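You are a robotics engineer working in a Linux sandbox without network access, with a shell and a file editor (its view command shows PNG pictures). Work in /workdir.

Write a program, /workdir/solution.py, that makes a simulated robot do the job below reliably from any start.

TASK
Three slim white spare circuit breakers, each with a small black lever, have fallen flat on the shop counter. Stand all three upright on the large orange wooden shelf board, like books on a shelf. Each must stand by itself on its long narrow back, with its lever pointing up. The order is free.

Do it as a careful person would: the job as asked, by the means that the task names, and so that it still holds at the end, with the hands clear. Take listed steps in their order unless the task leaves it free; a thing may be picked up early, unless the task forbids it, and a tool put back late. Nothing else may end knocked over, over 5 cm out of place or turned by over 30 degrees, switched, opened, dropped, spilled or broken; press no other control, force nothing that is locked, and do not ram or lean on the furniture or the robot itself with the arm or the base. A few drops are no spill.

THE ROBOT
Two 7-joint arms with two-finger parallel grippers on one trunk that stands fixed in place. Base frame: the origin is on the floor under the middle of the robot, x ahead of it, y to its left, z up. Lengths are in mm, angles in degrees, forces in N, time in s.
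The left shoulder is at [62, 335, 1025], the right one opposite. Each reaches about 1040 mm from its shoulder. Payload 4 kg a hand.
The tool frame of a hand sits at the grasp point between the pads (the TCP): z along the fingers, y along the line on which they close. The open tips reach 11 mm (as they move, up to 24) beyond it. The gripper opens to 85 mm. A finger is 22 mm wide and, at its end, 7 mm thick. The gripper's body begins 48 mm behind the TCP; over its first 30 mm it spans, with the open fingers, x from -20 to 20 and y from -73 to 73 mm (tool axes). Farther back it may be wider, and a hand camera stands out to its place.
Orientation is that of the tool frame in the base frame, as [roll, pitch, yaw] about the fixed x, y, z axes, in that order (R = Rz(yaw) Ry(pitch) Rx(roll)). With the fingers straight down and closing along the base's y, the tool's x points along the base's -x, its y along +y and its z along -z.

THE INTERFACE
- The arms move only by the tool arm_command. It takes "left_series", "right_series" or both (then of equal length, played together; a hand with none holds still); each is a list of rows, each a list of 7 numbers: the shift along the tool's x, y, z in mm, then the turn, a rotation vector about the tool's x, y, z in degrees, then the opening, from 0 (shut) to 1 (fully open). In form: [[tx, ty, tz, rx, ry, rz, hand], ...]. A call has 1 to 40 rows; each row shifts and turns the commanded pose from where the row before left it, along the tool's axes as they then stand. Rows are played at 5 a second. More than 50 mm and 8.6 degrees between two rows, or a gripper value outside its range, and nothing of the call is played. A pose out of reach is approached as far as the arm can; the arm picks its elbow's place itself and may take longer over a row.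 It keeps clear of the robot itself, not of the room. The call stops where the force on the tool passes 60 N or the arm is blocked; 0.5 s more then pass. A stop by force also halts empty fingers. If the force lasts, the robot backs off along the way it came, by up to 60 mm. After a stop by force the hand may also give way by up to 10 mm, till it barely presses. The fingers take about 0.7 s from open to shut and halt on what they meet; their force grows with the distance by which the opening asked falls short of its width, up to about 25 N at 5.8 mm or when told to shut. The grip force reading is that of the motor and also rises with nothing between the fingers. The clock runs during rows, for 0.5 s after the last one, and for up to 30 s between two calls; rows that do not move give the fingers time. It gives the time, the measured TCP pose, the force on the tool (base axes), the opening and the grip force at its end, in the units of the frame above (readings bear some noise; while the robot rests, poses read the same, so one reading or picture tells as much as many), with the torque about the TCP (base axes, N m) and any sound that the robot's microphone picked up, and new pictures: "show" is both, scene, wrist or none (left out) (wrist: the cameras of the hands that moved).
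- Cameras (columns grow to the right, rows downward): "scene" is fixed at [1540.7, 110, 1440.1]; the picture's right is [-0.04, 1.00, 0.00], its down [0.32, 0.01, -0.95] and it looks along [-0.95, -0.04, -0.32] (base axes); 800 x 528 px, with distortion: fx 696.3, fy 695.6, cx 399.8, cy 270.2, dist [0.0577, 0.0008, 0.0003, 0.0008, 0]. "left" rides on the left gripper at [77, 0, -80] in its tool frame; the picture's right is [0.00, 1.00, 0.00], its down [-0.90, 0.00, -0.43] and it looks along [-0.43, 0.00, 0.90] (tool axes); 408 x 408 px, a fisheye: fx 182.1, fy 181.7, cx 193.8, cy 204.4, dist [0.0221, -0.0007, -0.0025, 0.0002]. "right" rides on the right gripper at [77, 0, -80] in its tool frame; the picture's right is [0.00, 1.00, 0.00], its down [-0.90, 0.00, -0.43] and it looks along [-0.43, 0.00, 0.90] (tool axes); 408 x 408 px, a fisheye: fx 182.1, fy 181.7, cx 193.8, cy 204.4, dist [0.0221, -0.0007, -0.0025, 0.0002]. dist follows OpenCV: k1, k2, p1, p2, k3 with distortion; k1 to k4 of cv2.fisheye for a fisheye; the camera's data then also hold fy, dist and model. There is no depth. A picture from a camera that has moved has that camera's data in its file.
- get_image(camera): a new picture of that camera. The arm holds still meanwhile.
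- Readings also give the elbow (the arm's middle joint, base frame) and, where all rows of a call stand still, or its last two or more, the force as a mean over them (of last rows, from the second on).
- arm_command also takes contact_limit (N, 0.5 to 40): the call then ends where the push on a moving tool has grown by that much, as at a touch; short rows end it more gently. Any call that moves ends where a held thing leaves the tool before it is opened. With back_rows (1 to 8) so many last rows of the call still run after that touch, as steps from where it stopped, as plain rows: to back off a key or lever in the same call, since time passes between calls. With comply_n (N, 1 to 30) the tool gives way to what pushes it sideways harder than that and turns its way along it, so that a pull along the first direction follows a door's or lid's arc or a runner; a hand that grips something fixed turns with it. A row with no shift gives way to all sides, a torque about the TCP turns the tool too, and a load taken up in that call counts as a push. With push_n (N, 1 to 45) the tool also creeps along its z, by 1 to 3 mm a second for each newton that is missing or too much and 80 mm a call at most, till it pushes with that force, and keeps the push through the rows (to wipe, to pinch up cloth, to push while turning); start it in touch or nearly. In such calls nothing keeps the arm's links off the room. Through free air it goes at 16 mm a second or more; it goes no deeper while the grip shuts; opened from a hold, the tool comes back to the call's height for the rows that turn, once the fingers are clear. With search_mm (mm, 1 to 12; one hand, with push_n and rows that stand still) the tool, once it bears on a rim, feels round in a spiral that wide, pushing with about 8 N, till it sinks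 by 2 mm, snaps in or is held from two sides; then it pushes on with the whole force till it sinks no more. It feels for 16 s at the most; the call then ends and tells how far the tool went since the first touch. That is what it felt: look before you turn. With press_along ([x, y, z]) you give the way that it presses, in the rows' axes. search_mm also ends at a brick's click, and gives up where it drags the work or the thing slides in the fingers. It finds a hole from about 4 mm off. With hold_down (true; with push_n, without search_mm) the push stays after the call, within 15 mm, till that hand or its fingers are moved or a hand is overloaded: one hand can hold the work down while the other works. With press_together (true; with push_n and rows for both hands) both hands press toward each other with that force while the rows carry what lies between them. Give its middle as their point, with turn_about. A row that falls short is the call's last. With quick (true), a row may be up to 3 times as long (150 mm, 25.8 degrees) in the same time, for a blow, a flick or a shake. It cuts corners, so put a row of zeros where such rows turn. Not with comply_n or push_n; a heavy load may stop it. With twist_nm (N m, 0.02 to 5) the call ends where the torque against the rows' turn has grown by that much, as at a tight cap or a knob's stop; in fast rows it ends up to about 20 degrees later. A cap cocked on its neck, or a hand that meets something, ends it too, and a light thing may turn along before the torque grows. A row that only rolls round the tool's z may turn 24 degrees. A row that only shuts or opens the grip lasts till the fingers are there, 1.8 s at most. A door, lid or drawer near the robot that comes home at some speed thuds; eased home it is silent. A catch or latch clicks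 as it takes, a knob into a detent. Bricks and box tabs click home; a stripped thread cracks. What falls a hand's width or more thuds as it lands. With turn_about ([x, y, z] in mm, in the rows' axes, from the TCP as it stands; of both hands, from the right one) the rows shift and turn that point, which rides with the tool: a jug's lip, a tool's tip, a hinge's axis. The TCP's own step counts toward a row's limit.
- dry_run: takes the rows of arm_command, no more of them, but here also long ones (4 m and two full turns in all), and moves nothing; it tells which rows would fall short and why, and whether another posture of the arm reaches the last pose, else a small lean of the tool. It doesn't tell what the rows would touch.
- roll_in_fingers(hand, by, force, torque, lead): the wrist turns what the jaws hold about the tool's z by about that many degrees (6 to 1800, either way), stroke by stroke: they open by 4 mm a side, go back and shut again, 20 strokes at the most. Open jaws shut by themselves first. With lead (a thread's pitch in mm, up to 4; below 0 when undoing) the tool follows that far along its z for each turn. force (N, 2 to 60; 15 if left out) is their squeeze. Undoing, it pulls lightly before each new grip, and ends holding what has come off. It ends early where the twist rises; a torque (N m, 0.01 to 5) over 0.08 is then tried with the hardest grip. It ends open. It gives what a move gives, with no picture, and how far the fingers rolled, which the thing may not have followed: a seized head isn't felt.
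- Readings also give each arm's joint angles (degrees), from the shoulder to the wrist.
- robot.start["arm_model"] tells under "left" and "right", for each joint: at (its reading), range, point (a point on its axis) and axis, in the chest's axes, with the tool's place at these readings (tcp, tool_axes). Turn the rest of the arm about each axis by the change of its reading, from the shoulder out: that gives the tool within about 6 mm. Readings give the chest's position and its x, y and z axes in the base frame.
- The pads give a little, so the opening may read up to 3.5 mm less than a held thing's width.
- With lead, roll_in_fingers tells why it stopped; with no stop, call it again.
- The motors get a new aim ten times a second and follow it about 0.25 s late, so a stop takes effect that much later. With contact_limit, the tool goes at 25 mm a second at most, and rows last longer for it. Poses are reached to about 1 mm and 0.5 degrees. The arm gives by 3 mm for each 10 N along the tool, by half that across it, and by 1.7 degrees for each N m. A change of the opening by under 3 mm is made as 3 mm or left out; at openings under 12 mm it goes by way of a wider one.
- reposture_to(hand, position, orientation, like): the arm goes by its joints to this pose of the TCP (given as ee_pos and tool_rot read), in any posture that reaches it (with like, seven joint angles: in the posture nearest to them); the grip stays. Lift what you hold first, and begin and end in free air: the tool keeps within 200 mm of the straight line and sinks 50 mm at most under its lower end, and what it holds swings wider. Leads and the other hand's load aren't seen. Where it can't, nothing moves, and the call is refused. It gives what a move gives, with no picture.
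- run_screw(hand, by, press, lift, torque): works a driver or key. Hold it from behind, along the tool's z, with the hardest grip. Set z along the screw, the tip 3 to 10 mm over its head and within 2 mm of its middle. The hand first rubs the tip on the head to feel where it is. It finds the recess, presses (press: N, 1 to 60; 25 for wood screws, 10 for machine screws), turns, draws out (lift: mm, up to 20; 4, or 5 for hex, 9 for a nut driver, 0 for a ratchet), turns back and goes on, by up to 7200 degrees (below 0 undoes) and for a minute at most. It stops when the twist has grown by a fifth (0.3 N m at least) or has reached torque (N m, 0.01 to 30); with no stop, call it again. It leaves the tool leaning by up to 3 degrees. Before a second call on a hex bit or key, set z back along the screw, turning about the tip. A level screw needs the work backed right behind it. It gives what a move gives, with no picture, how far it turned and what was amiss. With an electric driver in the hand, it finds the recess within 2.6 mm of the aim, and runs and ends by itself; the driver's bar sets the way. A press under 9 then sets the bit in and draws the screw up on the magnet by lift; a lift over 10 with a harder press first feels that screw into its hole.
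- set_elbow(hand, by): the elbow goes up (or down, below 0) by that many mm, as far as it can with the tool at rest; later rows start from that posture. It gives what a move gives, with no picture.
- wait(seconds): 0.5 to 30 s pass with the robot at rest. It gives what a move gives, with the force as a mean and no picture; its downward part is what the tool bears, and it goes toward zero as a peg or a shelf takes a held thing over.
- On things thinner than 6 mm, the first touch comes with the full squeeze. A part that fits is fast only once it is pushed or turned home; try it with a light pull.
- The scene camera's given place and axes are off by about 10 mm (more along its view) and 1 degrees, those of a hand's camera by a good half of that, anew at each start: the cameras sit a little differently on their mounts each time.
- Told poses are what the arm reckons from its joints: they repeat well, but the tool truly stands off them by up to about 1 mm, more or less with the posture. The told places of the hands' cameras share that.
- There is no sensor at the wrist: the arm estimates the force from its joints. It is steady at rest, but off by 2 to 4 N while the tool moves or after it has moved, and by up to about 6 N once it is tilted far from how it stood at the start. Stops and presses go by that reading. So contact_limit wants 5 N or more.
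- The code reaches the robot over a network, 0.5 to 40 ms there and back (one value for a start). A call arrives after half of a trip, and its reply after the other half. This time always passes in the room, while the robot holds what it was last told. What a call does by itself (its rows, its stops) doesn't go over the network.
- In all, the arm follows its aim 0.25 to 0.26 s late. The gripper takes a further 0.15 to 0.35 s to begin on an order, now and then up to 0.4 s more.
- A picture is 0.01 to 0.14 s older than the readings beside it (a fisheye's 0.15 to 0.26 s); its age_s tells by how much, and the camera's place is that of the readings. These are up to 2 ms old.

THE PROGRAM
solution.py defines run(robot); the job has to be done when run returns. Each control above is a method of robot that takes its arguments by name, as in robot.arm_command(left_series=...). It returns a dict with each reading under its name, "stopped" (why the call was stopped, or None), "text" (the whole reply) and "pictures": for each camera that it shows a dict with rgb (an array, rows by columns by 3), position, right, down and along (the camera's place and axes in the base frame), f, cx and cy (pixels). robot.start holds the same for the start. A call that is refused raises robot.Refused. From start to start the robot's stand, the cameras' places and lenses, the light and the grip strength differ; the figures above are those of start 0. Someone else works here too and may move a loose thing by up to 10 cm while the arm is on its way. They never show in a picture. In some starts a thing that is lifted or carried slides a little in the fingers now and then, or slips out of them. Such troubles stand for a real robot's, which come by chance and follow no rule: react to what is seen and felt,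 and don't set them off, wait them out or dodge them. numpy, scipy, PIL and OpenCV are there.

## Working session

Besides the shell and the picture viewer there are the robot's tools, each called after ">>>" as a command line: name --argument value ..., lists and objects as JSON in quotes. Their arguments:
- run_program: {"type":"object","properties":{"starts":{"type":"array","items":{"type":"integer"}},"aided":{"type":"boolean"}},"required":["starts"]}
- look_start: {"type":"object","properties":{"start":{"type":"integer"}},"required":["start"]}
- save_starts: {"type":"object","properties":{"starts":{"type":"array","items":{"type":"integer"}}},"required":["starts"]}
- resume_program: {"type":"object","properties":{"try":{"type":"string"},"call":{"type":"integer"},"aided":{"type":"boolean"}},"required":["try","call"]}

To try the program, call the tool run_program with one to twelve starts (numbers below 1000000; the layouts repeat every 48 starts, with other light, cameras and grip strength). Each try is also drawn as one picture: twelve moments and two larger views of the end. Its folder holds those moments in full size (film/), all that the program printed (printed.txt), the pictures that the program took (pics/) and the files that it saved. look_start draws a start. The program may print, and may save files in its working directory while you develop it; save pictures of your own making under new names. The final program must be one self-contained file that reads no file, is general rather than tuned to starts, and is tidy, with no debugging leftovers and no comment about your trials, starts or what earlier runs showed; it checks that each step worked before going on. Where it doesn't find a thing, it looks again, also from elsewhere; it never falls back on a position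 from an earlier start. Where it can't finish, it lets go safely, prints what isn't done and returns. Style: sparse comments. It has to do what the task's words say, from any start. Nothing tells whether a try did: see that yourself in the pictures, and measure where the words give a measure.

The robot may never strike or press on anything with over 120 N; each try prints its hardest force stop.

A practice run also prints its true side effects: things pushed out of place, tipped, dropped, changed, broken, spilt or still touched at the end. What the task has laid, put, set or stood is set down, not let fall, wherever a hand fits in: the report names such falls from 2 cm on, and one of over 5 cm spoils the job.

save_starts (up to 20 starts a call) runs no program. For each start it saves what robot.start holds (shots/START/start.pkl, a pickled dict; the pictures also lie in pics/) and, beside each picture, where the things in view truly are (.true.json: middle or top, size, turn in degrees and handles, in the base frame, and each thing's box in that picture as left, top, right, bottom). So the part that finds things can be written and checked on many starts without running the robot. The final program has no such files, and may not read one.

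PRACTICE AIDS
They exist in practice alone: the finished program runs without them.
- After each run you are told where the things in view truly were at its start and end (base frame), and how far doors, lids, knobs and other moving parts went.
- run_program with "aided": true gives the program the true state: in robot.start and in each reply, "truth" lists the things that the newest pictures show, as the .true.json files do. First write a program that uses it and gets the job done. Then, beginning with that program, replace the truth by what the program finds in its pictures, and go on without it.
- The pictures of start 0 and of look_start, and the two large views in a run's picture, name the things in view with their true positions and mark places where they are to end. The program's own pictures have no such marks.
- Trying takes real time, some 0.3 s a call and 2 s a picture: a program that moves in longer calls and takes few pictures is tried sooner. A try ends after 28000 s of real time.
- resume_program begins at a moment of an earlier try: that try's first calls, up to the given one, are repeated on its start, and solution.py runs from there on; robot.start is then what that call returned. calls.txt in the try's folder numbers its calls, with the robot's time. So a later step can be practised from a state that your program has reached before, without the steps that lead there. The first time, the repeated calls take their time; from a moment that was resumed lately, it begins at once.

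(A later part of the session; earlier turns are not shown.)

```bash
cd /workdir && cat dev/p3_scene.py
```

```text
CELL = 3.0
GRID = np.dstack(np.meshgrid(np.arange(330, 1110, CELL), np.arange(-720, 720, CELL), indexing="ij"))


def plane(level):
    return np.dstack([GRID, np.full(GRID.shape[:2], level)])


def cells(points):
    index = np.clip((points[..., :2] - GRID[0, 0]) / CELL + 0.5, 0, np.subtract(GRID.shape[:2], 1)).astype(int)
    return index[..., 0], index[..., 1]


def disc(radius):
    return cv2.getStructuringElement(cv2.MORPH_ELLIPSE, (2 * int(round(radius / CELL)) + 1,) * 2)


def distance_from(mask):
    return ndimage.distance_transform_edt(~mask) * CELL if mask.any() else np.full(mask.shape, 999.0)


def largest_patch(mask):
    labels, count = ndimage.label(mask)
    return labels == np.bincount(labels.ravel(), minlength=2)[1:].argmax() + 1


def hull(points):
    outline = cv2.convexHull(np.column_stack(cells(points)[::-1]).astype(np.int32))
    return cv2.fillConvexPoly(np.zeros(GRID.shape[:2], np.uint8), outline, 1) > 0


def edges_at(view, image, level):
    """The slope's direction in the image, laid out on the map at this height."""
    points = plane(level)
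    slope = np.dstack(np.gradient(cv2.GaussianBlur(lookup(image, view.project(points)), (0, 0), 1)))
    return slope / (np.linalg.norm(slope, axis=2, keepdims=True) + 0.01) * view.sees(points)[..., None]


def find_level(views, images, region, levels):
    """The height at which the views' images agree best about what lies in the region."""
    scores = []
    for level in levels:
        fields = [edges_at(view, image, level)[region] for view, image in zip(views, images)]
        scores.append(sum((a * b).sum() / np.sqrt((a * a).sum() * (b * b).sum() + 1)
                          for a, b in itertools.combinations(fields, 2)))
    return levels[np.argmax(scores)]


def orange_or_not(views, level, breakers=()):
    """The cells that some view shows orange, and those that some view shows otherwise."""
    points, votes, vetoes = plane(level), False, False
    for view in views:
        red, green, blue = np.moveaxis(lookup(view.rgb, view.project(points)), -1, 0)
        orange = (red > 35) & (blue < 0.6 * red) & (blue < 0.75 * green) & (green > 0.5 * red) & (green < 0.88 * red)
        seen = view.sees(points, breakers)
        votes, vetoes = votes | (seen & orange), vetoes | (seen & ~orange)
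    return votes, vetoes


def orange_patch(views, level):
    votes, vetoes = orange_or_not(views, level)
    return largest_patch(ndimage.binary_opening(votes & ~vetoes, disc(9)))


def board_level(views, counter):
    near = ndimage.binary_dilation(orange_patch(views, counter + 25), disc(6), iterations=4)
    warmth = [(view.rgb[..., 0] - view.rgb[..., 2]) / (view.rgb[..., ::2].sum(2) + 20) for view in views]
    level = find_level(views, warmth, near, counter + np.arange(6, 80, 4.0))
    return find_level(views, [view.grey for view in views], near, level + np.arange(-3, 7.1))


def find_board(views, level, shoulder):
    """The board's top: a pose in its middle with x along it, away from the shoulder, and its half length and width."""
    patch = orange_patch(views, level)
    if patch.sum() * CELL ** 2 < 150 * 200:
        return None
    centre, size, heading = cv2.minAreaRect(GRID[patch].astype(np.float32))
    if patch.sum() * CELL ** 2 < 0.65 * size[0] * size[1]:
        return None
    heading += 90 * (size[1] > size[0])
    heading += 180 * (turn("z", heading)[:2, 0] @ (centre - shoulder[:2]) < 0)
    return frame(turn("z", heading), [*centre, level]), np.sort(size)[::-1] / 2


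def counter_level(views, below):
    """Roughly the counter's height, from what lies on it ahead of the robot."""
    ahead = (np.abs(GRID - [690, 0]) < [210, 400]).all(2)
    board = ndimage.binary_dilation(orange_patch(views, below - 160), disc(6), iterations=6)
    return find_level(views, [view.grey for view in views], ahead & ~board, below - np.arange(60, 330, 6.0))


def beyond_edge(views, level):
    """The cells between the robot and the counter's near edge, the longest straight line across its front."""
    fields, best = np.array([edges_at(view, view.grey, level) for view in views]), (0, GRID[..., 0] < 0)
    for heading in np.arange(-15, 15.1, 0.5):
        normal = turn("z", heading)[:2, 0]
        line = (GRID @ normal / CELL).astype(int)
        votes = np.bincount(line.ravel(), edge_match(fields, normal, False).sum(0).ravel())[:int(650 / CELL)]
        best = max(best, (votes.max(), line <= votes.argmax() + 2), key=lambda found: found[0])
    return best[1]


def markings(view, level):
    """The cells where the view differs from the counter's even grey: in tint, in brightness and in texture."""
    points = plane(level)
    pixels, seen = view.project(points), view.sees(points)
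    rgb = lookup(cv2.GaussianBlur(view.rgb, (0, 0), 0.8), pixels) + 4
    tint = np.log(rgb[..., ::2] / rgb[..., 1:2])
    grey = lookup(view.grey, pixels)
    around = ndimage.median_filter(np.where(seen, grey, np.median(grey[seen]))[::3, ::3], 17)
    return (np.linalg.norm(tint - np.median(tint[seen], 0), axis=2) > 0.16,
            np.abs(np.log((grey + 0.01) / cv2.resize(around + 0.01, grey.shape[::-1]))) > 0.45,
            cv2.blur(np.minimum(lookup(np.linalg.norm(view.slope, axis=2), pixels), 3), (7, 7)) > 1.7)


class Ground:
    """The counter, the board and the loose things around them, as a map of heights."""

    def __init__(self, counter, off, board, half):
        self.counter, self.off, self.board, self.half = counter, off, board, half
        self.seen = np.zeros(GRID.shape[:2], bool)
        self.things = self.seen.copy()

    def inset(self, points):
        """How far the points lie within the board's outline."""
        return (self.half - np.abs(apply(np.linalg.inv(self.board), points)[..., :2])).min(-1)

    def level(self, points, margin=0):
        return np.where(self.inset(points) > margin, self.board[2, 3], self.counter)

    def gap_under(self, pose):
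        points = apply(pose, VOLUME)
        return (points[:, 2] - self.level(points, 3)).min() - 4

    def things_in(self, view, breakers):
        """Which cells the view shows, and which hold loose things; shadows of breakers and board don't count."""
        points = plane(self.counter)
        tinted, stark, busy = markings(view, self.counter)
        seen = view.sees(points, breakers)
        clear = distance_from(view.sees(points) & ~seen) > 36
        busy = ndimage.binary_closing(busy & clear & (self.inset(points) < -36), disc(9))
        share = (view.eye[2] - self.board[2, 3]) / (view.eye[2] - self.counter)
        seen &= (self.inset(view.eye + share * (points - view.eye)) < -8) | (self.inset(points) > 0)
        return seen, tinted | np.where(clear, stark | ndimage.binary_erosion(busy, disc(6)), self.things)

    def update(self, views, breakers):
        points = plane(self.counter)
        nearest = np.full(GRID.shape[:2], 640.0)
        for view, (seen, things) in [(view, self.things_in(view, breakers)) for view in views]:
            distance = np.linalg.norm(points - view.eye, axis=2)
            use = seen & (distance < nearest) & ~(self.seen & (distance > 500))
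            self.things[use], nearest[use] = things[use], distance[use]
        self.seen |= nearest < 640
        things = ndimage.binary_fill_holes(self.things & ~self.off & (self.inset(points) < -12))
        for pose in breakers:
            things &= ~hull(apply(pose, CORNERS))
        labels, count = ndimage.label(things)
        things &= (np.bincount(labels.ravel()) > 14)[labels]
        # One view gives no height, so a thing is taken to be taller the broader it is.
        depth = distance_from(~things)
        self.clutter = 8.0 * things
        for radius, height in ((12, 32), (42, 70), (60, 140)):
            self.clutter[things & (distance_from(depth > radius) < radius + 12)] = height
        votes, vetoes = orange_or_not(views, self.board[2, 3], breakers)
        self.clutter[ndimage.binary_opening(vetoes & ~votes & (self.inset(points) > 8), disc(6))] = 70

    def relief(self, breakers, clutter=True):
        heights = self.level(plane(0), -CELL) + self.clutter * clutter
        for pose in breakers:
            points = apply(pose, FINE_SURFACE)
            np.maximum.at(heights, cells(points), points[:, 2])
        return ndimage.grey_dilation(heights, footprint=disc(CELL))


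FINE_SURFACE = surface(BREAKER, 1.5)
VOLUME = np.array([point for point in itertools.product(range(-36, 37, 6), (-5, 0, 5), range(4, 62, 6))
                   if inside(np.array(point), BREAKER)], float)
SIDEWAYS = turn("x", 90)
OTHER_WAY = frame(turn("z", 180))
# Scores from which a breaker is accepted, needs no further looks, and needs no search for a better pose.
LIKELY, CLEAR, CERTAIN = 0.43, 0.53, 0.62


def all_round(rotations, step, span=360):
    yaws = turn("z", np.arange(0, span, step)[:, None])
    return (yaws[:, None] @ np.reshape(rotations, (-1, 3, 3))).reshape(-1, 3, 3)


STEADY = np.vstack([all_round(SIDEWAYS, 10), all_round(np.eye(3), 10, 180), all_round(turn("y", 90), 10)])
LEANING = all_round([*turn("xy", [(a, 0) for a in (-62, -40, -20, 20, 40, 62)] + [(0, b) for b in (-40, -20, 20, 40)]
                           + list(itertools.product((-20, 20), repeat=2))) @ SIDEWAYS,
                     *turn("y", [[18], [36], [54], [72], [126], [144], [162], [180]])], 12)


def candidates(view, rotations, spots):
    """The best matching pose of a breaker round each spot, with its score."""
    ways = np.arange(16) * np.pi / 8
    response = np.array([cv2.dilate(edge_match(view.direction, normal), np.ones((3, 3))) * (view.depth > 999)
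                         for normal in np.column_stack([np.cos(ways), np.sin(ways)])], np.float32)
    shifts = np.array(list(itertools.product(np.arange(-30, 31, 4.0), repeat=2))) @ np.eye(2, 3)
    strides = np.array([1, response.shape[2]])
    found = []
    for spot in spots:
        poses = resting(rotations, spot, spot[2])
        _, pixels, normal, weight, _ = view.outlines(poses)
        way = np.round(np.arctan2(normal[..., 1], normal[..., 0]) * 8 / np.pi).astype(int) % 16
        index = way * response[0].size + pixels.round().astype(int) @ strides
        centre = spot + 15 * UP
        offsets = (view.project(centre + shifts) - view.project(centre)).round().astype(int) @ strides
        scores = np.array([w[w > 0] @ response.take(i[w > 0, None] + offsets, mode="clip") / (w.sum() + 4)
                           for w, i in zip(weight, index)])
        for best in np.argsort(-scores.max(1))[:2]:
            found.append((scores[best].max(), shifted(poses[best], shifts[scores[best].argmax()])))
    return found


def lean(pose):
    return np.degrees(np.arccos(min(np.abs(pose[2, :3]).max(), 1)))


def plumbed(pose):
    """The pose turned about its middle till its most upright axis is plumb."""
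    axis = np.abs(pose[2, :3]).argmax()
    swing = unit(np.cross(pose[:3, axis] * np.sign(pose[2, axis]), UP)) * lean(pose)
    about = frame(origin=middle(pose))
    return about @ nudge(np.r_[0, 0, 0, swing]) @ np.linalg.inv(about) @ pose


def right_way_round(views, pose, doubt=1.0):
    """The pose, turned end for end if the black lever shows at the other end of the nose."""
    def shade(way):
        points = apply(way, np.array([(x, y, 69.0) for x in (-8, -6, -4) for y in (-3, 0, 3)]))
        return sum(lookup(view.grey, view.project(points)).mean() / np.linalg.norm(points[0] - view.eye) ** 2
                   for view in views if view.sees(apply(pose, np.array([[-8, 0, 69.0], [8, 0, 69.0]]))).all())

    return pose @ OTHER_WAY if shade(pose @ OTHER_WAY) < doubt * shade(pose) else pose


def refine(views, pose, others, slack=8):
    """Fits a breaker near the pose: steady on one of its faces, unless the pictures show that it leans."""
    steady = fit_breaker(views, plumbed(pose), [slack, slack, 5, 0, 0, 8], others)
    leaning = fit_breaker(views, pose if lean(pose) > 1 else steady, [slack, slack, 5, 8, 8, 8], others)
    gain = agreement(views, leaning, others) - agreement(views, steady, others)
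    return right_way_round(views, leaning if gain > 0.03 and lean(leaning) > 4 else steady)


def looks_white(views, pose, others):
    """Whether the pictures are light and of little colour where the breaker would be."""
    points, good = apply(pose, VOLUME), []
    for view in views:
        pixels = view.project(points)
        red, _, blue = lookup(view.rgb, pixels).T
        good += list(((blue > 0.58 * red) & (lookup(view.grey, pixels) > 0.3))[view.sees(points, others)])
    return len(good) > 20 and np.mean(good) > 0.8


def shows_lever(views, pose, others):
    """How clearly the pictures show a black speck where the lever would be, from 0 to 1."""
    lever, marks = apply(pose, np.array([[-6, 0, 69.0]])), [0.3]
    for view in views:
        eye = apply(np.linalg.inv(pose), view.eye)
        if view.sees(lever, others)[0] and entry(eye, [-6, 0, 69] - eye, BREAKER[:2]) > 1:
            marks += [np.clip(lookup(view.specks, view.project(lever))[0] / 0.3 - 0.3, 0, 1)] * 3
    return np.mean(marks)


def overlap(a, b):
    return inside(apply(np.linalg.inv(a) @ b, VOLUME), BREAKER, -3).mean() > 0.04


def credit(views, pose, others):
    """The views' agreement with the pose, less the edges it would hide on the others; each camera may aim a bit off."""
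    aims = np.array(list(itertools.product((-0.006, 0, 0.006), repeat=2)))
    totals = np.zeros(2)
    for view in views:
        shifts = aims @ view.camera[:3, :2].T * np.linalg.norm(middle(pose) - view.eye)
        found, expected = view.support(shifted(pose, shifts), others)
        best = (found / (expected + 1)).argmax()
        hidden = sum(view.support(other, without(others, other))[0]
                     - view.support(other, [*without(others, other), pose])[0]
                     for other in others if apart(pose, other) < 120)
        totals += np.array([found[best] - hidden, expected[best]]) * expected[best]
    return (totals[0] / (totals[1] + 400) + 0.15 * shows_lever(views, pose, others)) * looks_white(views, pose, others)


def best_three(views, pool):
    """Picks breakers, the clearest first, from pairs of a pose and how much is in its favour beforehand."""
    found, scores = [], []
    while pool and len(found) < COUNT:
        marks = [credit(views, pose, found) + favour for pose, favour in pool]
        if max(marks) < LIKELY:
            break
        found.append(pool[np.argmax(marks)][0])
        scores.append(max(marks))
        pool = [(pose, favour) for pose, favour in pool if not overlap(pose, found[-1])]
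    return found, scores


def find_breakers(views, ground, expected):
    """Looks for the breakers where they are expected, then all over, and at last leaning on something too.

    Returns their poses and whether all of them show clearly.
    """
    def weighed(poses):
        for pose in poses:
            gap = ground.gap_under(pose)
            if -12 < gap < 26 and not ground.off[cells(middle(pose))]:
                unusual = lean(pose) > 1 or abs(gap) > 8 or pose[2, 2] < -0.9
                unmoved = any(apart(pose, old) < 8 and abs(pose[:3, 1:3].T @ old[:3, 1:3]).trace() > 1.98
                              for old in expected)
                yield pose, -0.04 if unusual else 0.1 * unmoved

    spots = plane(ground.counter)[10::20, 10::20][~ground.off[10::20, 10::20]]
    on_board = spots[ground.inset(spots) > -40] + UP * (ground.board[2, 3] - ground.counter)
    spots = np.vstack([spots[ground.inset(spots) < 40], on_board])
    pool = list(weighed(refine(views, pose, without(expected, pose)) for pose in expected))
    found, scores = best_three(views, pool)
    for rotations in (STEADY, LEANING):
        sure = [pose for pose, score in zip(found, scores) if score > CERTAIN + 0.05 * bool(expected)]
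        if len(sure) == COUNT:
            break
        guesses = [guess for view in views for guess in candidates(
            view, rotations, spots[view.sees(spots) & (np.linalg.norm(spots - view.eye, axis=1) < 500)])]
        guesses = [pose for _, pose in sorted(guesses, key=lambda guess: -guess[0])[:300]
                   if looks_white(views, pose, ()) and not any(overlap(pose, other) for other in sure)]
        pool += weighed(refine(views, pose, sure) for pose in guesses[:70])
        found, scores = best_three(views, pool)
    return found, len(found) == COUNT and min(scores) > CLEAR


def find_in_hand(view, held):
    """Where the breaker sits in the tool frame after any slide or turn between the pads; None if it doesn't show."""
    slides = np.arange(-15, 15.1, 1.5)
    changes = np.array([(x, 0, z, 0, a, 0) for x in slides for z in slides[::2] for a in np.arange(-36, 37, 3.0)])
    pads = view.tool @ frame(origin=[0, 0, 12])
    moves = frames(turn("y", changes[:, 4:5]), changes[:, :3])
    poses = pads @ moves @ np.linalg.inv(pads) @ view.tool @ held
    doubt = np.linalg.norm(changes / [300, 1, 300, 1, 600, 1], axis=1)
    found, expected = view.support(poses)
    best = np.argsort(doubt - found / (expected + 20))[:12]
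    square = [fit_breaker([view], poses[i], [2, 1, 2, 0, 3, 0], axes=pads, spans=(3, 2, 1.5)) for i in best]
    askew = [fit_breaker([view], poses[i], [2, 1, 2, 2, 3, 2], axes=pads, spans=(5, 3, 2, 1.5)) for i in best]
    fits = np.array(square + askew)
    found, expected = view.support(fits)
    scores = found / (expected + 20) - np.r_[doubt[best], doubt[best] + 0.06]
    return np.linalg.inv(view.tool) @ fits[scores.argmax()] if scores.max() > 0.35 else None
```

```bash
cd /workdir && cat dev/p4_arm.py dev/p5_plan.py
```

```text
def pointing(heading, tilt):
    """Tool orientation that leans from straight down towards the heading, with the camera on top."""
    return turn("z", heading) @ turn("y", -tilt) @ DOWN


def heading_of(vectors):
    return np.degrees(np.arctan2(vectors[..., 1], vectors[..., 0]))


def wrapped(degrees):
    return (degrees + 180) % 360 - 180


class Arm:
    def __init__(self, robot, side):
        self.robot, self.side = robot, side
        start, model = robot.start, robot.start["arm_model"][side]
        joints = np.array([model["point"][i] for i in (1, 3, 5)] + [model["tcp"]], float)
        self.shoulder = joints[0] @ np.array(start["chest axes"]) + start["chest position"]
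        self.upper, self.fore, self.hand = np.linalg.norm(np.diff(joints, axis=0), axis=1)
        self.outward = np.sign(self.shoulder[1])
        self.opening = OPEN
        self.read(start)
        picture = start["pictures"][side]
        camera = frame(np.column_stack([picture[key] for key in ("right", "down", "along")]), picture["position"])
        self.mount = np.linalg.inv(self.pose) @ frame(Rotation.from_matrix(camera[:3, :3]).as_matrix(), camera[:3, 3])

    def read(self, reply):
        rotation = turn("xyz", reply[f"{self.side}_tool_rot"])
        self.pose = self.aim = frame(rotation, reply[f"{self.side}_ee_pos"])
        self.width = reply[f"{self.side}_grip_width"]

    def look(self):
        picture = self.robot.get_image(camera=self.side)["pictures"][self.side]
        return View(picture, self.pose, self.mount, self.width)

    def split(self, tools):
        """Orientation as a lean from straight down (x, y) and a twist, counted the way that the wrist can roll."""
        x, z = tools[..., :3, 0], tools[..., :3, 2]
        lean = unit(np.cross(z, UP))[..., :2] * np.degrees(np.arccos(np.clip(-z[..., 2:], -1, 1)))
        ahead = heading_of(tools[..., :3, 3] - self.hand * z - self.shoulder)
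        twist = heading_of(x + z * x[..., 2:] / (1 - z[..., 2:] + 1e-9))
        return np.concatenate([lean, (ahead + wrapped(twist - ahead))[..., None]], -1)

    def blend(self, a, b, shares):
        shares = np.asarray(shares, float)[:, None]
        parts = self.split(a) * (1 - shares) + self.split(b) * shares
        lean = Rotation.from_rotvec(parts * [1, 1, 0], degrees=True).as_matrix()
        return frames(lean @ turn("z", parts[:, 2:]) @ DOWN, a[:3, 3] * (1 - shares) + b[:3, 3] * shares)

    def between(self, a, b, mm, degrees):
        steps = max(np.linalg.norm(b[:3, 3] - a[:3, 3]) / mm, np.linalg.norm(self.split(b) - self.split(a)) / degrees)
        return self.blend(a, b, np.linspace(0, 1, int(steps) + 2)[1:])

    def strain(self, tools):
        """How awkward the poses are with the elbow up; infinite if out of reach."""
        z = tools[..., :3, 2]
        wrist = tools[..., :3, 3] - self.hand * z - self.shoulder
        span, way = np.linalg.norm(wrist, axis=-1), unit(wrist)
        along = (self.upper ** 2 - self.fore ** 2 + span ** 2) / (2 * span)
        rise = np.sqrt(np.maximum(self.upper ** 2 - along ** 2, 0))
        elbow = along[..., None] * way + rise[..., None] * unit(UP - way * way[..., 2:])
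        bend = np.degrees(np.arccos(np.clip((unit(wrist - elbow) * z).sum(-1), -1, 1)))
        twist = np.abs(self.split(tools)[..., 2] - heading_of(wrist))
        spare = self.upper + self.fore - span
        across = -self.outward * (wrist[..., 1] + self.shoulder[1])
        excess = [(70 - spare) / 60, (bend - 90) / 20, (twist - 90) / 60, (420 - span) / 100, across / 120,
                  (z[..., 2] + 0.48) / 0.2]
        cost = sum(np.maximum(part, 0) ** 2 for part in excess)
        return np.where((spare > 14) & (bend < 112) & (twist < 160) & (span > 300) & (across < 220), cost, np.inf)

    def rows(self, poses):
        steps = np.linalg.inv([self.aim, *poses[:-1]]) @ np.array(poses)
        turns = Rotation.from_matrix(steps[:, :3, :3]).as_rotvec(degrees=True)
        return np.column_stack([steps[:, :3, 3], turns, np.full(len(steps), self.opening / OPEN)]).round(3).tolist()

    def can_follow(self, poses):
        picks = np.unique(np.linspace(0, len(poses) - 1, 40).round().astype(int))
        try:
            reply = self.robot.dry_run(**{f"{self.side}_series": self.rows([poses[i] for i in picks])})
        except self.robot.Refused:
            return False
        return not any("would fall short" in key for key in reply)

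    def move(self, goals, mm=30, degrees=7, **options):
        """Goes through the goals and comes to rest; returns why it was stopped, if it was."""
        poses = [self.aim]
        for goal in np.reshape(goals, (-1, 4, 4)):
            poses += list(self.between(poses[-1], goal, mm, degrees))
        rows = self.rows(poses[1:] + poses[-1:] * 2)
        for first in range(0, len(rows), 40):
            try:
                reply = self.robot.arm_command(**{f"{self.side}_series": rows[first:first + 40]}, **options)
            except self.robot.Refused as refusal:
                return f"refused: {refusal}"
            self.read(reply)
            if reply["stopped"]:
                return reply["stopped"]
        if options:
            # The hand may be pressing on something, so its aim can lie beyond where it is.
            self.aim = poses[-1]
        return None

    def raise_elbow(self):
        """Undoes the sideways drift of the elbow that builds up over many moves."""
        with contextlib.suppress(self.robot.Refused):
            self.read(self.robot.set_elbow(hand=self.side, by=200))

    def is_at(self, goal):
        return np.linalg.norm(self.pose[:3, 3] - goal[:3, 3]) < 4 and turn_between(self.pose, goal) < 3

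    def set_fingers(self, opening):
        if np.linalg.norm(self.aim[:3, 3] - self.pose[:3, 3]) > 1.5:
            self.move(self.pose)
        self.opening = opening
        self.move(self.aim)


# Where the pads can bear on a breaker: the closing axis, the two faces along it, and how awkward that is.
SITES = [(0, -22, 22, 0), (2, 0, 65, 0), (1, -9, 9, 0.5), (2, 0, 45, 1), (0, -40, 40, 6)]
TICKS = np.arange(-64.0, 65)
LOAD_POINTS = surface(BREAKER, 9)
STANDOFF = 55
CARRY_HEIGHT = 18
PITCH = 32
LAST_PLACE = 66
SLIDE_COST = 2

Grip = collections.namedtuple("Grip", "name tool width cost")
Move = collections.namedtuple("Move", "cost arm pose grip goal planner")


def opening_for(width):
    return min(width + 20, OPEN)


def backed(tools, by=STANDOFF):
    return shifted(tools, -by * tools[..., :3, 2])


@functools.cache
def grip_table():
    """For each site and direction of the fingers, the cost of every place of their tips, across and in depth."""
    def first(mask, half):
        wide = ndimage.maximum_filter1d(mask, 2 * half + 1, axis=0)
        return np.where(wide, TICKS, np.inf).min(1, keepdims=True)

    table = []
    for (axis, low, high, awkward), degrees in itertools.product(SITES, range(0, 360, 15)):
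        y = np.eye(3)[axis]
        z = Rotation.from_rotvec(y * degrees, degrees=True).apply(np.eye(3)[axis - 1])
        x, centre = np.cross(y, z), MIDDLE * (1 - y)
        sheet = centre + TICKS[:, None, None] * x + TICKS[:, None] * z
        bears = inside(sheet + (low + 0.5) * y, BREAKER) & inside(sheet + (high - 0.5) * y, BREAKER)
        juts = inside(sheet + (low - 1) * y, BREAKER) | inside(sheet + (high + 1) * y, BREAKER)
        solid = inside(sheet + (low + high) / 2 * y, BREAKER) | juts | bears
        area = np.cumsum(ndimage.uniform_filter1d(bears * 21.0, 21, axis=0), 1)
        area[:, 30:] = area[:, 30:] - area[:, :-30]
        deepest = np.minimum.reduce([first(juts, 14) - 3, first(juts, 23) + 33, first(solid, 23) + 52])
        cost = 150 / (area + 1) + np.hypot(TICKS[:, None], TICKS - 8) / 100 + awkward
        cost[(area < 100) | (TICKS > deepest)] = np.inf
        table.append((frame(np.column_stack([x, y, z]), centre + (low + high) / 2 * y), high - low, cost))
    return table


def grips_on(pose):
    """The best grip from each direction that keeps the finger tips off what the breaker lies on."""
    for number, (base, width, cost) in enumerate(grip_table()):
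        rise_x, rise_y, rise_z, height = (pose @ base)[2]
        if rise_z > -0.15 or abs(rise_y) > 0.75:
            continue
        lowest = height - 11 * abs(rise_x) - (opening_for(width) / 2 + 7) * abs(rise_y)
        cost = np.where(lowest + TICKS[:, None] * rise_x + TICKS * rise_z > bottom(pose) + 2.2, cost, np.inf)
        across, deep = np.unravel_index(cost.argmin(), cost.shape)
        if np.isfinite(cost[across, deep]):
            tool = base @ frame(origin=[TICKS[across], 0, TICKS[deep] - finger_tip(width)])
            for side, way in enumerate((tool, tool @ OTHER_WAY)):
                yield Grip((number, side), way, width, cost[across, deep])


def stands_on_board(ground, pose):
    base = apply(pose, CORNERS[CORNERS[:, 2] == 0])
    return pose[2, 2] > 0.995 and ground.inset(base).min() > 5 and abs(pose[2, 3] - ground.board[2, 3]) < 12


def place_in_row(ground, pose):
    """How far the breaker is from the board's near end, and how far beside its middle line."""
    return apply(np.linalg.inv(ground.board), middle(pose))[:2] + [ground.half[0], 0]


def row_of(ground, breakers):
    """The breakers that stand in line, from the far one on, each with room in front for those still to come."""
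    row = []
    for pose in sorted(breakers, key=lambda pose: -place_in_row(ground, pose)[0]):
        depth, aside = place_in_row(ground, pose)
        square = abs(pose[:3, 1] @ ground.board[:3, 0]) > np.cos(np.radians(20))
        roomy = depth > LAST_PLACE - 24 + PITCH * (COUNT - 1 - len(row))
        if stands_on_board(ground, pose) and square and roomy and abs(aside) < 50:
            row.append(pose)
    return row


def lifts_over(heights, tools, points):
    """How far each pose has to rise for the points to come level with the heights."""
    points = apply(tools, points)
    return (heights[cells(points)] - points[..., 2]).max(-1)


def ramped(path, lifts):
    """The path raised by at least the lifts, with slopes before and after each rise."""
    gone = np.r_[0, np.cumsum(np.linalg.norm(np.diff(apply(path, np.array([0, 0, -60.0]))[:, :2], axis=0), axis=1))]
    heights = (path[:, 2, 3] + lifts - 0.8 * np.maximum(np.abs(gone - gone[:, None]) - 15, 0)).max(1)
    return shifted(path, (heights - path[:, 2, 3])[:, None] * UP)


def free_route(arm, heights, goal):
    """A way for the open, empty hand that stays well above everything."""
    path = np.array([arm.pose, *arm.between(arm.pose, goal, 25, 6)])
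    lifts = lifts_over(ndimage.maximum_filter(heights, 7), path, hand_points(OPEN)) + 20
    return [*ramped(path, np.maximum(lifts, 0)), goal]


class Planner:
    """Finds grips, goals and ways for one breaker among the other things."""

    def __init__(self, ground, arms, pose, others, row, failures, dead_ends):
        self.ground, self.arms, self.pose, self.dead_ends = ground, arms, pose, [pose, *dead_ends]
        self.failures = [failed for failed in failures if overlap(failed.pose, pose)]
        self.heights = ground.relief(others)
        self.firm = ground.relief([other for other in others if abs(other[2, 1]) < 0.7], clutter=False)
        bare = ground.relief([], clutter=False)
        self.room = distance_from((self.heights > bare + 1) | ground.off)
        self.to_standing = distance_from(self.firm > bare + 1)
        self.to_edge = np.abs(ground.inset(plane(0)))
        to_small = distance_from((ground.clutter > 0) & (ground.clutter < 10))
        self.risk = 8 * np.maximum(1 - self.room / 70, 0) ** 2 + 12 * np.maximum(1 - to_small / 100, 0) ** 2
        self.places, self.place_costs = self.places_on_board(row)

    def places_on_board(self, row):
        ground = self.ground
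        wanted = np.array([LAST_PLACE + PITCH * (COUNT - 1 - len(row)), 0.0])
        if row:
            depth, aside = min((place_in_row(ground, pose) for pose in row), key=lambda place: place[0])
            wanted = np.array([np.clip(depth - PITCH, 28, wanted[0] + 10), aside])
        steps = np.array(list(itertools.product(np.arange(-108, 150, 6), np.arange(-120, 121, 15))))
        origins = (wanted + steps - [ground.half[0], 0]) @ np.eye(2, 3)
        places = np.vstack([ground.board @ frames(turn("z", way), origins) for way in (90, -90)])
        base = apply(places, LOAD_POINTS[LOAD_POINTS[:, 2] == 0])
        fits = (ground.inset(base).min(1) > 15) & (self.room[cells(base)].min(1) > 4)
        return places[fits], np.tile(np.linalg.norm(steps / [12, 18], axis=1), 2)[fits]

    def hold_costs(self, arm, grip, poses, costs, most=60):
        """Adds what it costs to hold the breaker at each pose; only the most promising are worked out."""
        tools = poses @ grip.tool
        costs = costs + (arm.strain(tools) + arm.strain(backed(tools))) / 2
        costs[~(tools[:, 2, 2] < -0.15)] = np.inf
        chosen = np.argsort(costs)[:most]
        chosen = chosen[np.isfinite(costs[chosen])]
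        points = np.vstack([hand_points(opening_for(grip.width)), corners(finger_boxes(grip.width))])
        crowding = np.maximum(lifts_over(self.heights, tools[chosen], points), 0) / 2.5
        result = np.full(len(poses), np.inf)
        result[chosen] = np.where(lifts_over(self.firm, tools[chosen], points) > 1, np.inf, costs[chosen] + crowding)
        return result

    def stopovers(self):
        """Free spots to put the breaker down for a better grip, and the cost of going on from there."""
        ground, spots = self.ground, plane(0)[::8, ::8].reshape(-1, 3)
        room = np.minimum.reduce([self.room, self.to_edge - 8, self.to_standing - 30])[cells(spots)]
        spots, room = spots[(room > 52) & ground.seen[cells(spots)]], room[(room > 52) & ground.seen[cells(spots)]]
        spots[:, 2] = ground.level(spots)
        away = np.linalg.norm(spots - middle(self.pose), axis=1) + np.linalg.norm(spots - ground.board[:3, 3], axis=1)
        line = middle(self.pose) + np.linspace(0, 1, 12)[:, None, None] * (spots - middle(self.pose))
        away += self.risk[cells(line)].mean(0) * np.linalg.norm(spots - middle(self.pose), axis=1)
        spot_costs = away / 400 + np.maximum(90 - room, 0) / 25 + 2 * (abs(spots[:, 2] - bottom(self.pose)) > 15)
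        poses, costs = [], []
        for rotation, awkward in ((SIDEWAYS, 0), (np.eye(3), 1)):
            these = resting(all_round(rotation, 15), spots[:, None], spots[:, None, 2]).reshape(-1, 4, 4)
            these_costs, best = np.repeat(spot_costs, 24) + awkward, np.full(len(these), np.inf)
            for end in self.dead_ends:
                these_costs += 4 * ((apart(these, end) < 45) & (these[:, :3, 2] @ end[:3, 2] > 0.9))
            onward = [(self.best_goal(arm, grip, True)[0] + grip.cost, arm, grip)
                      for arm, grip in itertools.product(self.arms, grips_on(frame(rotation)))]
            for cost, arm, grip in sorted(onward, key=lambda option: option[0])[:8]:
                best = np.minimum(best, self.hold_costs(arm, grip, these, these_costs + cost, 500))
            poses += [these[np.isfinite(best)], these[np.isfinite(best)] @ OTHER_WAY]
            costs += [best[np.isfinite(best)]] * 2
        return np.vstack(poses), np.concatenate(costs)

    def best_goal(self, arm, grip, direct):
        poses, costs = (self.places, self.place_costs) if direct else self.stopovers
        if not len(poses):
            return np.inf, None
        if not direct:
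            twist = np.abs(arm.split(poses @ grip.tool) - arm.split(self.pose @ grip.tool))[:, 2]
            costs = costs + twist / 200 + 1
        costs = self.hold_costs(arm, grip, poses, costs)
        return costs.min(), poses[costs.argmin()]

    def penalty(self, arm, grip):
        return sum(4 for failed in self.failures if failed.arm is arm and failed.grip.name == grip.name)

    def moves(self, direct):
        easiest = np.inf
        for arm, grip in itertools.product(self.arms, grips_on(self.pose)):
            taking = self.hold_costs(arm, grip, self.pose[None], np.array([grip.cost + self.penalty(arm, grip)]))[0]
            cost, goal = self.best_goal(arm, grip, direct) if np.isfinite(taking) else (np.inf, None)
            if np.isfinite(cost):
                easiest = min(easiest, taking)
                yield Move(taking + cost, arm, self.pose, grip, goal, self)
        if not direct and easiest > SLIDE_COST:
            yield from (move for move in self.slides() if move.cost < easiest)

    def slide_goals(self):
        """Where the breaker can slide to in a straight line, and what that and gripping it there cost."""
        ground, shifts = self.ground, np.outer(np.arange(0, 161, 10), [1, 0, 0])
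        tracks = middle(self.pose) + shifts @ all_round(np.eye(3), 15).swapaxes(1, 2)
        level = min((ground.counter, ground.board[2, 3]), key=lambda height: abs(height - bottom(self.pose)))
        poses = resting(plumbed(self.pose)[:3, :3], tracks, level)
        blocked = (np.abs(self.heights - level) > 1)[cells(apply(poses, LOAD_POINTS))].mean(-1)
        free = (np.maximum.accumulate(blocked, 1) < blocked[0, 0] + 0.01) & (blocked == 0) & (shifts[:, 0] > 25)
        free &= ~ground.off[cells(tracks)]
        costs = (np.cumsum(blocked, 1) + shifts[:, 0] / 100 + self.risk[cells(tracks)] / 2)[free]
        poses, gripping = poses[free], np.full(free.sum(), np.inf)
        for arm, grip in itertools.product(self.arms, grips_on(poses[0]) if free.any() else ()):
            gripping = np.minimum(gripping, self.hold_costs(arm, grip, poses, costs + grip.cost))
        return poses, gripping

    def slides(self):
        """Moves that draw a lying breaker out of a tight spot under the finger tips."""
        if abs(self.pose[2, 1]) < 0.7:
            return
        goals, costs = self.slide_goals()
        top = apply(self.pose, MIDDLE + [0, 9 * np.sign(self.pose[2, 1]), 0])
        for arm, aside, tilt in itertools.product(self.arms, (0, -30, 30, -60, 60), (15, 30, 45, 60)):
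            rotation = pointing(heading_of(top - arm.shoulder) + aside, tilt)
            tool = frame(rotation, top + UP - rotation @ [-11, 0, finger_tip(opening_for(0))])
            grip = Grip("slide", np.linalg.inv(self.pose) @ tool, 0, SLIDE_COST + abs(tilt - 35) / 60)
            pressing = self.hold_costs(arm, grip, self.pose[None], np.array([grip.cost + self.penalty(arm, grip)]))[0]
            ends = shifted(self.pose, (middle(goals) - middle(self.pose)) * [1, 1, 0])
            totals = self.hold_costs(arm, grip, ends, costs + pressing)
            if np.isfinite(totals).any():
                yield Move(totals.min(), arm, self.pose, grip, ends[totals.argmin()], self)

    def carry(self, arm, grip, start, goal):
        """A low way to just above the goal, or before it in the row, over bare ground as far as can be."""
        end = goal @ grip.tool
        if stands_on_board(self.ground, goal):
            end = shifted(end, -self.ground.board[:3, 0] * np.clip(place_in_row(self.ground, goal)[0] - 30, 0, 18))
        centre = apply(np.linalg.inv(grip.tool), MIDDLE)
        a, b = apply(start, centre), apply(end, centre)
        length, swing = np.linalg.norm(b - a), np.linalg.norm(arm.split(end) - arm.split(start))
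        t = np.linspace(0, 1, int(max(length / 14, swing / 3.2)) + 3)
        turned = arm.blend(start, end, np.minimum(t / 0.7, 1))
        sideways = unit(np.cross(UP, b - a)) * min(1, length / 250)
        load, heights = apply(np.linalg.inv(grip.tool), LOAD_POINTS), ndimage.maximum_filter(self.heights, 5)
        best = (np.inf, None)
        for bow, wave in itertools.product(range(-160, 161, 32), range(-70, 71, 35)):
            track = a + np.outer(t, b - a) + np.outer(bow * np.sin(np.pi * t) + wave * np.sin(2 * np.pi * t), sideways)
            path = shifted(turned, track - apply(turned, centre))
            path = ramped(path, np.maximum(lifts_over(heights, path, load) + CARRY_HEIGHT,
                                           lifts_over(heights, path, hand_points(grip.width)) + 8))
            at = cells(track)
            drop = apply(path, load)[..., 2].min(1) - self.ground.level(track)
            risk = self.risk[at] + 1.5 * (self.to_edge[at] < 30) + drop / 15
            strain = arm.strain(path)
            travel = np.linalg.norm(np.diff(track, axis=0), axis=1).sum() + 50
            cost = travel * np.mean(1 + risk + 0.3 * np.minimum(strain, 200))
            best = min(best, (cost, path), key=lambda found: found[0])
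        return best[1]
```

```bash
cd /workdir && cat dev/p6_job.py; cat dev/build.sh dev/debug.py dev/drops.py
```

```text
# Where the hands look from: side, x, y, heading and tilt.
LOOKOUTS = [("left", 560, 430, -35, 30), ("right", 580, -50, 30, 28), ("right", 560, -230, 0, 18)]
MORE_LOOKOUTS = [("left", 560, 200, -20, 25), ("left", 470, 400, 0, 12), ("right", 680, -150, 15, 45),
                 ("right", 560, -400, -15, 25)]
MOST_MOVES = 45


class Mishap(Exception):
    """A step didn't go as planned."""


class Transfer:
    """One arm taking one breaker to its goal."""

    def __init__(self, move, ground):
        self.arm, self.grip, self.goal, self.planner = move.arm, move.grip, move.goal, move.planner
        self.ground = ground

    def breaker(self):
        return self.arm.pose @ np.linalg.inv(self.grip.tool)

    def check_hold(self):
        if abs(self.arm.width - self.grip.width) > 4:
            raise Mishap("the fingers don't hold the breaker as they should")

    def go(self, goals, **pace):
        stopped = self.arm.move(goals, **pace)
        if stopped:
            raise Mishap(stopped)
        self.check_hold()

    def take(self, pose):
        arm, pick = self.arm, pose @ self.grip.tool
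        arm.opening = opening_for(self.grip.width)
        arm.move(backed(pick, STANDOFF - 5))
        arm.move(pick, mm=6, contact_limit=10)
        if not arm.is_at(pick):
            raise Mishap("the hand didn't reach the breaker")
        arm.set_fingers(0)
        self.check_hold()

    def carry(self):
        path = self.planner.carry(self.arm, self.grip, self.arm.pose, self.goal)
        self.go(path[0], mm=8)
        self.go(path, mm=20, degrees=5)

    def check_seat(self):
        held = find_in_hand(self.arm.look(), np.linalg.inv(self.grip.tool))
        if held is not None:
            self.grip = self.grip._replace(tool=np.linalg.inv(held))

    def touch_down(self):
        """Lowers the hand until what it holds bears on something; a stop in mid-air is tried again."""
        arm = self.arm
        for _ in range(4):
            before, pose = arm.pose[2, 3], self.breaker()
            gap = max(bottom(pose) - self.ground.level(middle(pose)), 0)
            stopped = arm.move(shifted(arm.pose, -UP * (gap + 14)), mm=2, contact_limit=6)
            lowered = before - arm.pose[2, 3]
            if arm.width < 4 or lowered < 2 or (stopped and lowered > gap - 6):
                return

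    def stand(self):
        """Stands the breaker at the goal, allowing for any shift between the fingers."""
        self.check_seat()
        for _ in range(3):
            above = shifted(self.goal @ self.grip.tool, 10 * UP)
            if not np.isfinite(self.arm.strain(above)) or above[2, 2] > -0.1:
                raise Mishap("the breaker has turned too far between the fingers")
            rise = above[2, 3] - self.arm.pose[2, 3]
            self.go([shifted(self.arm.pose, UP * max(rise, 0)), shifted(above, UP * max(-rise, 0)), above],
                    mm=8, degrees=3)
            self.touch_down()
            self.check_hold()
            self.check_seat()
            if self.breaker()[2, 2] > np.cos(np.radians(5)):
                return

    def deliver(self):
        self.carry()
        if self.goal[2, 2] > 0.9:
            self.stand()
        else:
            self.touch_down()

    def let_go(self):
        self.arm.set_fingers(opening_for(self.grip.width))
        self.arm.move(backed(self.arm.pose), mm=12)

    def perform(self, pose):
        """Returns where the breaker is thought to be afterwards, or None if it couldn't be gripped."""
        try:
            self.take(pose)
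        except Mishap:
            self.let_go()
            return None
        try:
            self.deliver()
        except Mishap:
            self.arm.set_fingers(0)
            if self.arm.width > 4:
                self.touch_down()
        left_at = self.breaker()
        self.let_go()
        return left_at


class Slide(Transfer):
    """One arm drawing one breaker along under its finger tips."""

    def perform(self, pose):
        arm, press = self.arm, pose @ self.grip.tool
        arm.opening = opening_for(0)
        arm.move(shifted(press, 14 * UP), mm=8)
        arm.move(shifted(press, -8 * UP), mm=2, contact_limit=5)
        way = (middle(self.goal) - middle(pose)) * [1, 1, 0]
        arm.move(shifted(arm.pose, way), mm=6, push_n=6, press_along=(-UP @ press[:3, :3]).tolist())
        left_at = self.breaker()
        arm.move([shifted(arm.pose, 15 * UP), shifted(backed(arm.pose, 30), 15 * UP)], mm=8)
        return left_at


class Job:
    def __init__(self, robot):
        self.robot = robot
        self.arms = {side: Arm(robot, side) for side in ("right", "left")}
        self.height = self.arms["right"].pose[2, 3] + 35
        self.ground, self.breakers = None, []
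        self.failures, self.dead_ends = [], []

    def travel(self, arm, goal):
        arm.opening = OPEN
        for _ in range(2):
            if not arm.is_at(goal):
                arm.move(free_route(arm, self.ground.relief(self.breakers), goal) if self.ground else goal)
        return arm.is_at(goal)

    def look_round(self, thorough):
        looks = []
        for side, x, y, heading, tilt in MORE_LOOKOUTS * thorough + LOOKOUTS:
            arm = self.arms[side]
            self.travel(arm, frame(pointing(heading, tilt), [x, y, self.height]))
            looks.append((arm, arm.look()))
        return looks

    def get_bearings(self):
        """Calibrates the cameras and finds the counter, the board and the breakers."""
        for thorough in (False, True):
            looks = self.look_round(thorough)
            for side, arm in self.arms.items():
                pictures = [view.picture for owner, view in looks if owner is arm]
                arm.mount = calibrate(pictures + [self.robot.start["pictures"][side]], arm.mount)
            views = [View(view.picture, view.tool, arm.mount, OPEN) for arm, view in looks]
            counter = counter_level(views, self.height - 35)
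            board = find_board(views, board_level(views, counter), self.arms["right"].shoulder)
            if board is None:
                continue
            self.ground = Ground(counter, beyond_edge(views, counter), *board)
            self.breakers, clear = find_breakers(views, self.ground, [])
            lying = [bottom(pose) for pose in self.breakers if self.ground.inset(middle(pose)) < 0]
            self.ground.counter = np.median(lying) if lying else counter
            self.ground.update(views, self.breakers)
            if clear:
                return

    def survey(self):
        ground = self.ground
        for thorough in (False, True):
            views = [view for _, view in self.look_round(thorough)]
            board = find_board(views, ground.board[2, 3], self.arms["right"].shoulder)
            if board and np.abs(board[1] - ground.half).max() < 8:
                ground.board = board[0]
            found, clear = find_breakers(views, ground, self.breakers)
            if clear:
                break
        self.breakers = found
        ground.update(views, found)

    def standing(self):
        return [pose for pose in self.breakers if stands_on_board(self.ground, pose)]

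    def settled(self, pose):
        """The pose moved onto the level that it evidently rests on."""
        gap = bottom(pose) - self.ground.level(middle(pose))
        return shifted(pose, -UP * gap) if gap < 6 else pose

    def feasible(self, move):
        arm, pick = move.arm, move.pose @ move.grip.tool
        way_on = move.planner.carry(arm, move.grip, pick, move.goal) if move.grip.width else []
        way_there = arm.between(arm.pose, backed(pick), 80, 20)
        return arm.can_follow([*way_there, pick, *way_on[::3], move.goal @ move.grip.tool])

    def choose(self, done):
        """The next move: straight to the row if a grip allows it, else to a spot from where one does."""
        planners = [Planner(self.ground, list(self.arms.values()), self.settled(pose), without(self.breakers, pose),
                            done, self.failures, self.dead_ends) for pose in without(self.breakers, *done)]
        moves = []
        for direct in (True, False):
            for planner in planners:
                urgency = 4 * (self.ground.inset(middle(planner.pose)) > -30)
                moves += [move._replace(cost=move.cost + 4 - urgency) for move in planner.moves(direct)]
            moves.sort(key=lambda move: move.cost)
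            for move in moves[:25]:
                if direct and move.cost > 9:
                    break
                if self.feasible(move):
                    return move
        return None

    def aim(self, move, others):
        """Hovers before the breaker and looks at it closely; None if it isn't as the move expects."""
        if not self.travel(move.arm, backed(move.pose @ move.grip.tool)):
            return None
        view, tilt = move.arm.look(), 4 * (lean(move.pose) > 1)
        pose = fit_breaker([view], move.pose, [8, 8, 5, tilt, tilt, 6], others, spans=(7, 5, 3, 2, 1.5))
        if agreement([view], pose, others) < 0.4 or turn_between(pose, move.pose) > 12:
            return None
        return right_way_round([view], pose, doubt=0.7)

    def perform(self, move):
        others = [pose for pose in self.breakers if not overlap(pose, move.pose)]
        pose = self.aim(move, others)
        if pose is not None and turn_between(pose, move.pose) > 90:
            self.breakers = others + [pose]
            return
        action = Transfer if move.grip.width else Slide
        left_at = None if pose is None else action(move, self.ground).perform(pose)
        if left_at is None or action is Slide:
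            self.failures.append(move)
        elif not stands_on_board(self.ground, move.goal):
            self.dead_ends.append(move.pose)
        if left_at is not None:
            at = middle(left_at)
            self.breakers = others + [resting(plumbed(left_at)[:3, :3], at, self.ground.level(at))]
        self.survey()
        move.arm.raise_elbow()

    def work(self):
        """First aims at a neat row; failing that, any breaker that stands on the board is left there."""
        self.get_bearings()
        neat = True
        for count in range(MOST_MOVES if self.ground else 0):
            done = row_of(self.ground, self.breakers) if neat else self.standing()
            if len(done) == COUNT:
                return
            move = self.choose(done)
            if move:
                self.perform(move)
            elif neat:
                self.survey()
            else:
                return
            neat = neat and move is not None and count < MOST_MOVES // 2


def run(robot):
    job = Job(robot)
    job.work()
    if job.ground is None:
        print("Not done: the shelf board wasn't found, so no breaker was moved.")
    elif len(job.standing()) < COUNT:
        print(f"Not done: only {len(job.standing())} of {COUNT} breakers stand on the board"
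              f" ({len(job.breakers)} are in sight).")
    else:
        print("All three breakers stand on the board.")
#!/bin/bash
cd /workdir; cat dev/p1_geometry.py dev/p2_vision.py dev/p3_scene.py dev/p4_arm.py dev/p5_plan.py dev/p6_job.py "$@" > solution.py


import pickle, time
LOG = []
def _desc(P):
    k = np.abs(P[2, :3]).argmax()
    return f"{['end','flat','up'][k]}{'+' if P[2,k]>0 else '-'} {middle(P).round(1).tolist()} h{heading_of(P[:3,2 if k!=2 else 1]):.0f} lean{lean(P):.0f} b{bottom(P):.1f}"
def _tilt(P): return np.degrees(np.arccos(np.clip(-P[2, 2], -1, 1)))
def _log(*a):
    with open('log.txt', 'a') as f: print(*a, file=f)
_last = {}
def _wrap(cls, name, after):
    orig = getattr(cls, name)
    def w(self, *a, **k):
        t = time.process_time()
        try:
            r = orig(self, *a, **k)
        except Mishap as e:
            if name in ('take', 'deliver'): _log('  MISHAP', name, str(e)[:120])
            raise
        after(self, r, time.process_time() - t, *a, **k)
        return r
    setattr(cls, name, w)
def _truth():
    return [t for t in _last.get('truth', []) if 'breaker' in t['name']]
def _tr(t): return f"{t['centre']} y{t['yaw']} t{t['tilt']} {t['foot_top_z']}"
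def _near(P):
    T = _truth()
    if not T: return ''
    c = apply(P, np.array([0, 0, 36.])); t = min(T, key=lambda t: np.linalg.norm(t['centre'] - c))
    return f"err {(c - t['centre']).round(1).tolist()} true t{t['tilt']} y{t['yaw']}"
def _read(self, r, dt, reply): self.joints = np.array(reply[f'{self.side}_joint angles']); self.elbow = reply[f'{self.side}_elbow']; _last['clock'] = reply['clock']; _last['F'] = reply[f'{self.side}_force']
_wrap(Arm, 'read', _read)
def _mv(self, r, dt, goals, *a, **k):
    G = np.reshape(goals, (-1, 4, 4))[-1]
    _log(f"    {_last['clock']:.0f} {self.side[0]} {self.pose[:3,3].round().astype(int).tolist()} t{_tilt(self.pose):.0f} e{np.linalg.norm(G[:3,3]-self.pose[:3,3]):.1f}/{turn_between(G,self.pose):.1f} w{self.width} q{self.joints.round().astype(int).tolist()} F{_last['F']}",
         (r or '').replace('the force on the tool changed by as much as was asked; the commanded pose now lies on the row', 'touch')[:90])
_wrap(Arm, 'move', _mv)
_wrap(Arm, 'raise_elbow', lambda self, r, dt: _mv(self, 'elbow ' + str(self.elbow), dt, self.pose))
_b3 = best_three
def best_three(views, pool):
    found, scores = _b3(views, pool)
    _log('  scores', np.round(scores, 2).tolist(), 'of', len(pool))
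    return found, scores
def _look(self):
    r = self.robot.get_image(camera=self.side); pic = r['pictures'][self.side]
    if 'truth' in r:
        _last['truth'] = r['truth']; _last.setdefault('seen', []).extend(t for t in r['truth'] if 'breaker' in t['name'])
    LOG.append(dict(side=self.side, pic=pic, tool=self.pose, mount=self.mount, width=self.width, truth=r.get('truth'), clock=_last['clock']))
    return View(pic, self.pose, self.mount, self.width)
Arm.look = _look
def _sv(self, r, dt):
    g = self.ground
    _last['truth'] = list({tuple(t['centre']): t for t in _last.pop('seen', [])}.values())
    if g: 
        _log(f"SURVEY #{len(LOG)} {dt:.0f}s counter {g.counter:.1f} board {g.board[:3,3].round(1).tolist()} {heading_of(g.board[:3,0]):.1f} {g.half.round()}")
        LOG[-1].update(ground=(g.counter, g.board, g.half), breakers=list(self.breakers))
    for P in self.breakers: _log('  B', _desc(P), _near(P))
_wrap(Job, 'survey', _sv); _wrap(Job, 'get_bearings', _sv)
def _lr(self, r, dt, th):
    if th: _log('  THOROUGH')
_wrap(Job, 'look_round', _lr)
def _ch(self, m, dt, done):
    if m is None: return _log('NO MOVE')
    a, b = m.pose @ m.grip.tool, m.goal @ m.grip.tool
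    _log(f"MOVE {dt:.0f}s done{len(done)} c{m.cost:.1f} {m.arm.side} w{m.grip.width} q{m.grip.cost:.1f} tilt {_tilt(a):.0f}>{_tilt(b):.0f} cam {a[2,0]:.1f}>{b[2,0]:.1f} | {_desc(m.pose)} > {_desc(m.goal)}")
_wrap(Job, 'choose', _ch)
def _aim(self, P, dt, m, others):
    _last.pop('seen', None)
    _log(f'  AIM #{len(LOG)}', 'none ' + str([_tr(t) for t in _truth()]) if P is None else _desc(P) + ' ' + _near(P))
_wrap(Job, 'aim', _aim)
def _seat(self, r, dt):
    _last.pop('seen', None)
    _log(f'  SEAT #{len(LOG)}', _desc(self.breaker()), _near(self.breaker()))
_wrap(Transfer, 'check_seat', _seat)
for _n in ('take', 'deliver'): _wrap(Transfer, _n, lambda *a, **k: None)
_run = run
def run(robot):
    try:
        _run(robot)
    finally:
        pickle.dump(LOG, open('log.pkl', 'wb'))


# Practice harness: lets go at random points of the carry, to exercise the recovery.
_rng = np.random.default_rng()
_drops = [0]
def _carry(self):
    path = self.planner.carry(self.arm, self.grip, self.arm.pose, self.goal)
    self.go(path[0], mm=8)
    if self.goal[2, 2] > 0.9 and _drops[0] < 5 and _rng.random() < 0.55:
        _drops[0] += 1
        k = max(2, int(len(path) * _rng.uniform(0.15, 1.0)))
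        path = list(path[:k])
        rows = self.arm.rows(path)
        rows[-1][6] = min(1, (self.grip.width + 14) / OPEN)
        rows += [[0, 0, 0, 0, 0, 0, rows[-1][6]]] * 2
        for i in range(0, len(rows), 40):
            r = self.arm.robot.arm_command(**{f"{self.arm.side}_series": rows[i:i + 40]}); self.arm.read(r)
            if r['stopped']: break
        self.arm.opening = rows[-1][6] * OPEN
        self.arm.move(backed(self.arm.pose, 25))
        raise Mishap(f"FORCED DROP at {middle(self.breaker()).round()}")
    self.go(path, mm=20, degrees=5)
Transfer.carry = _carry
```

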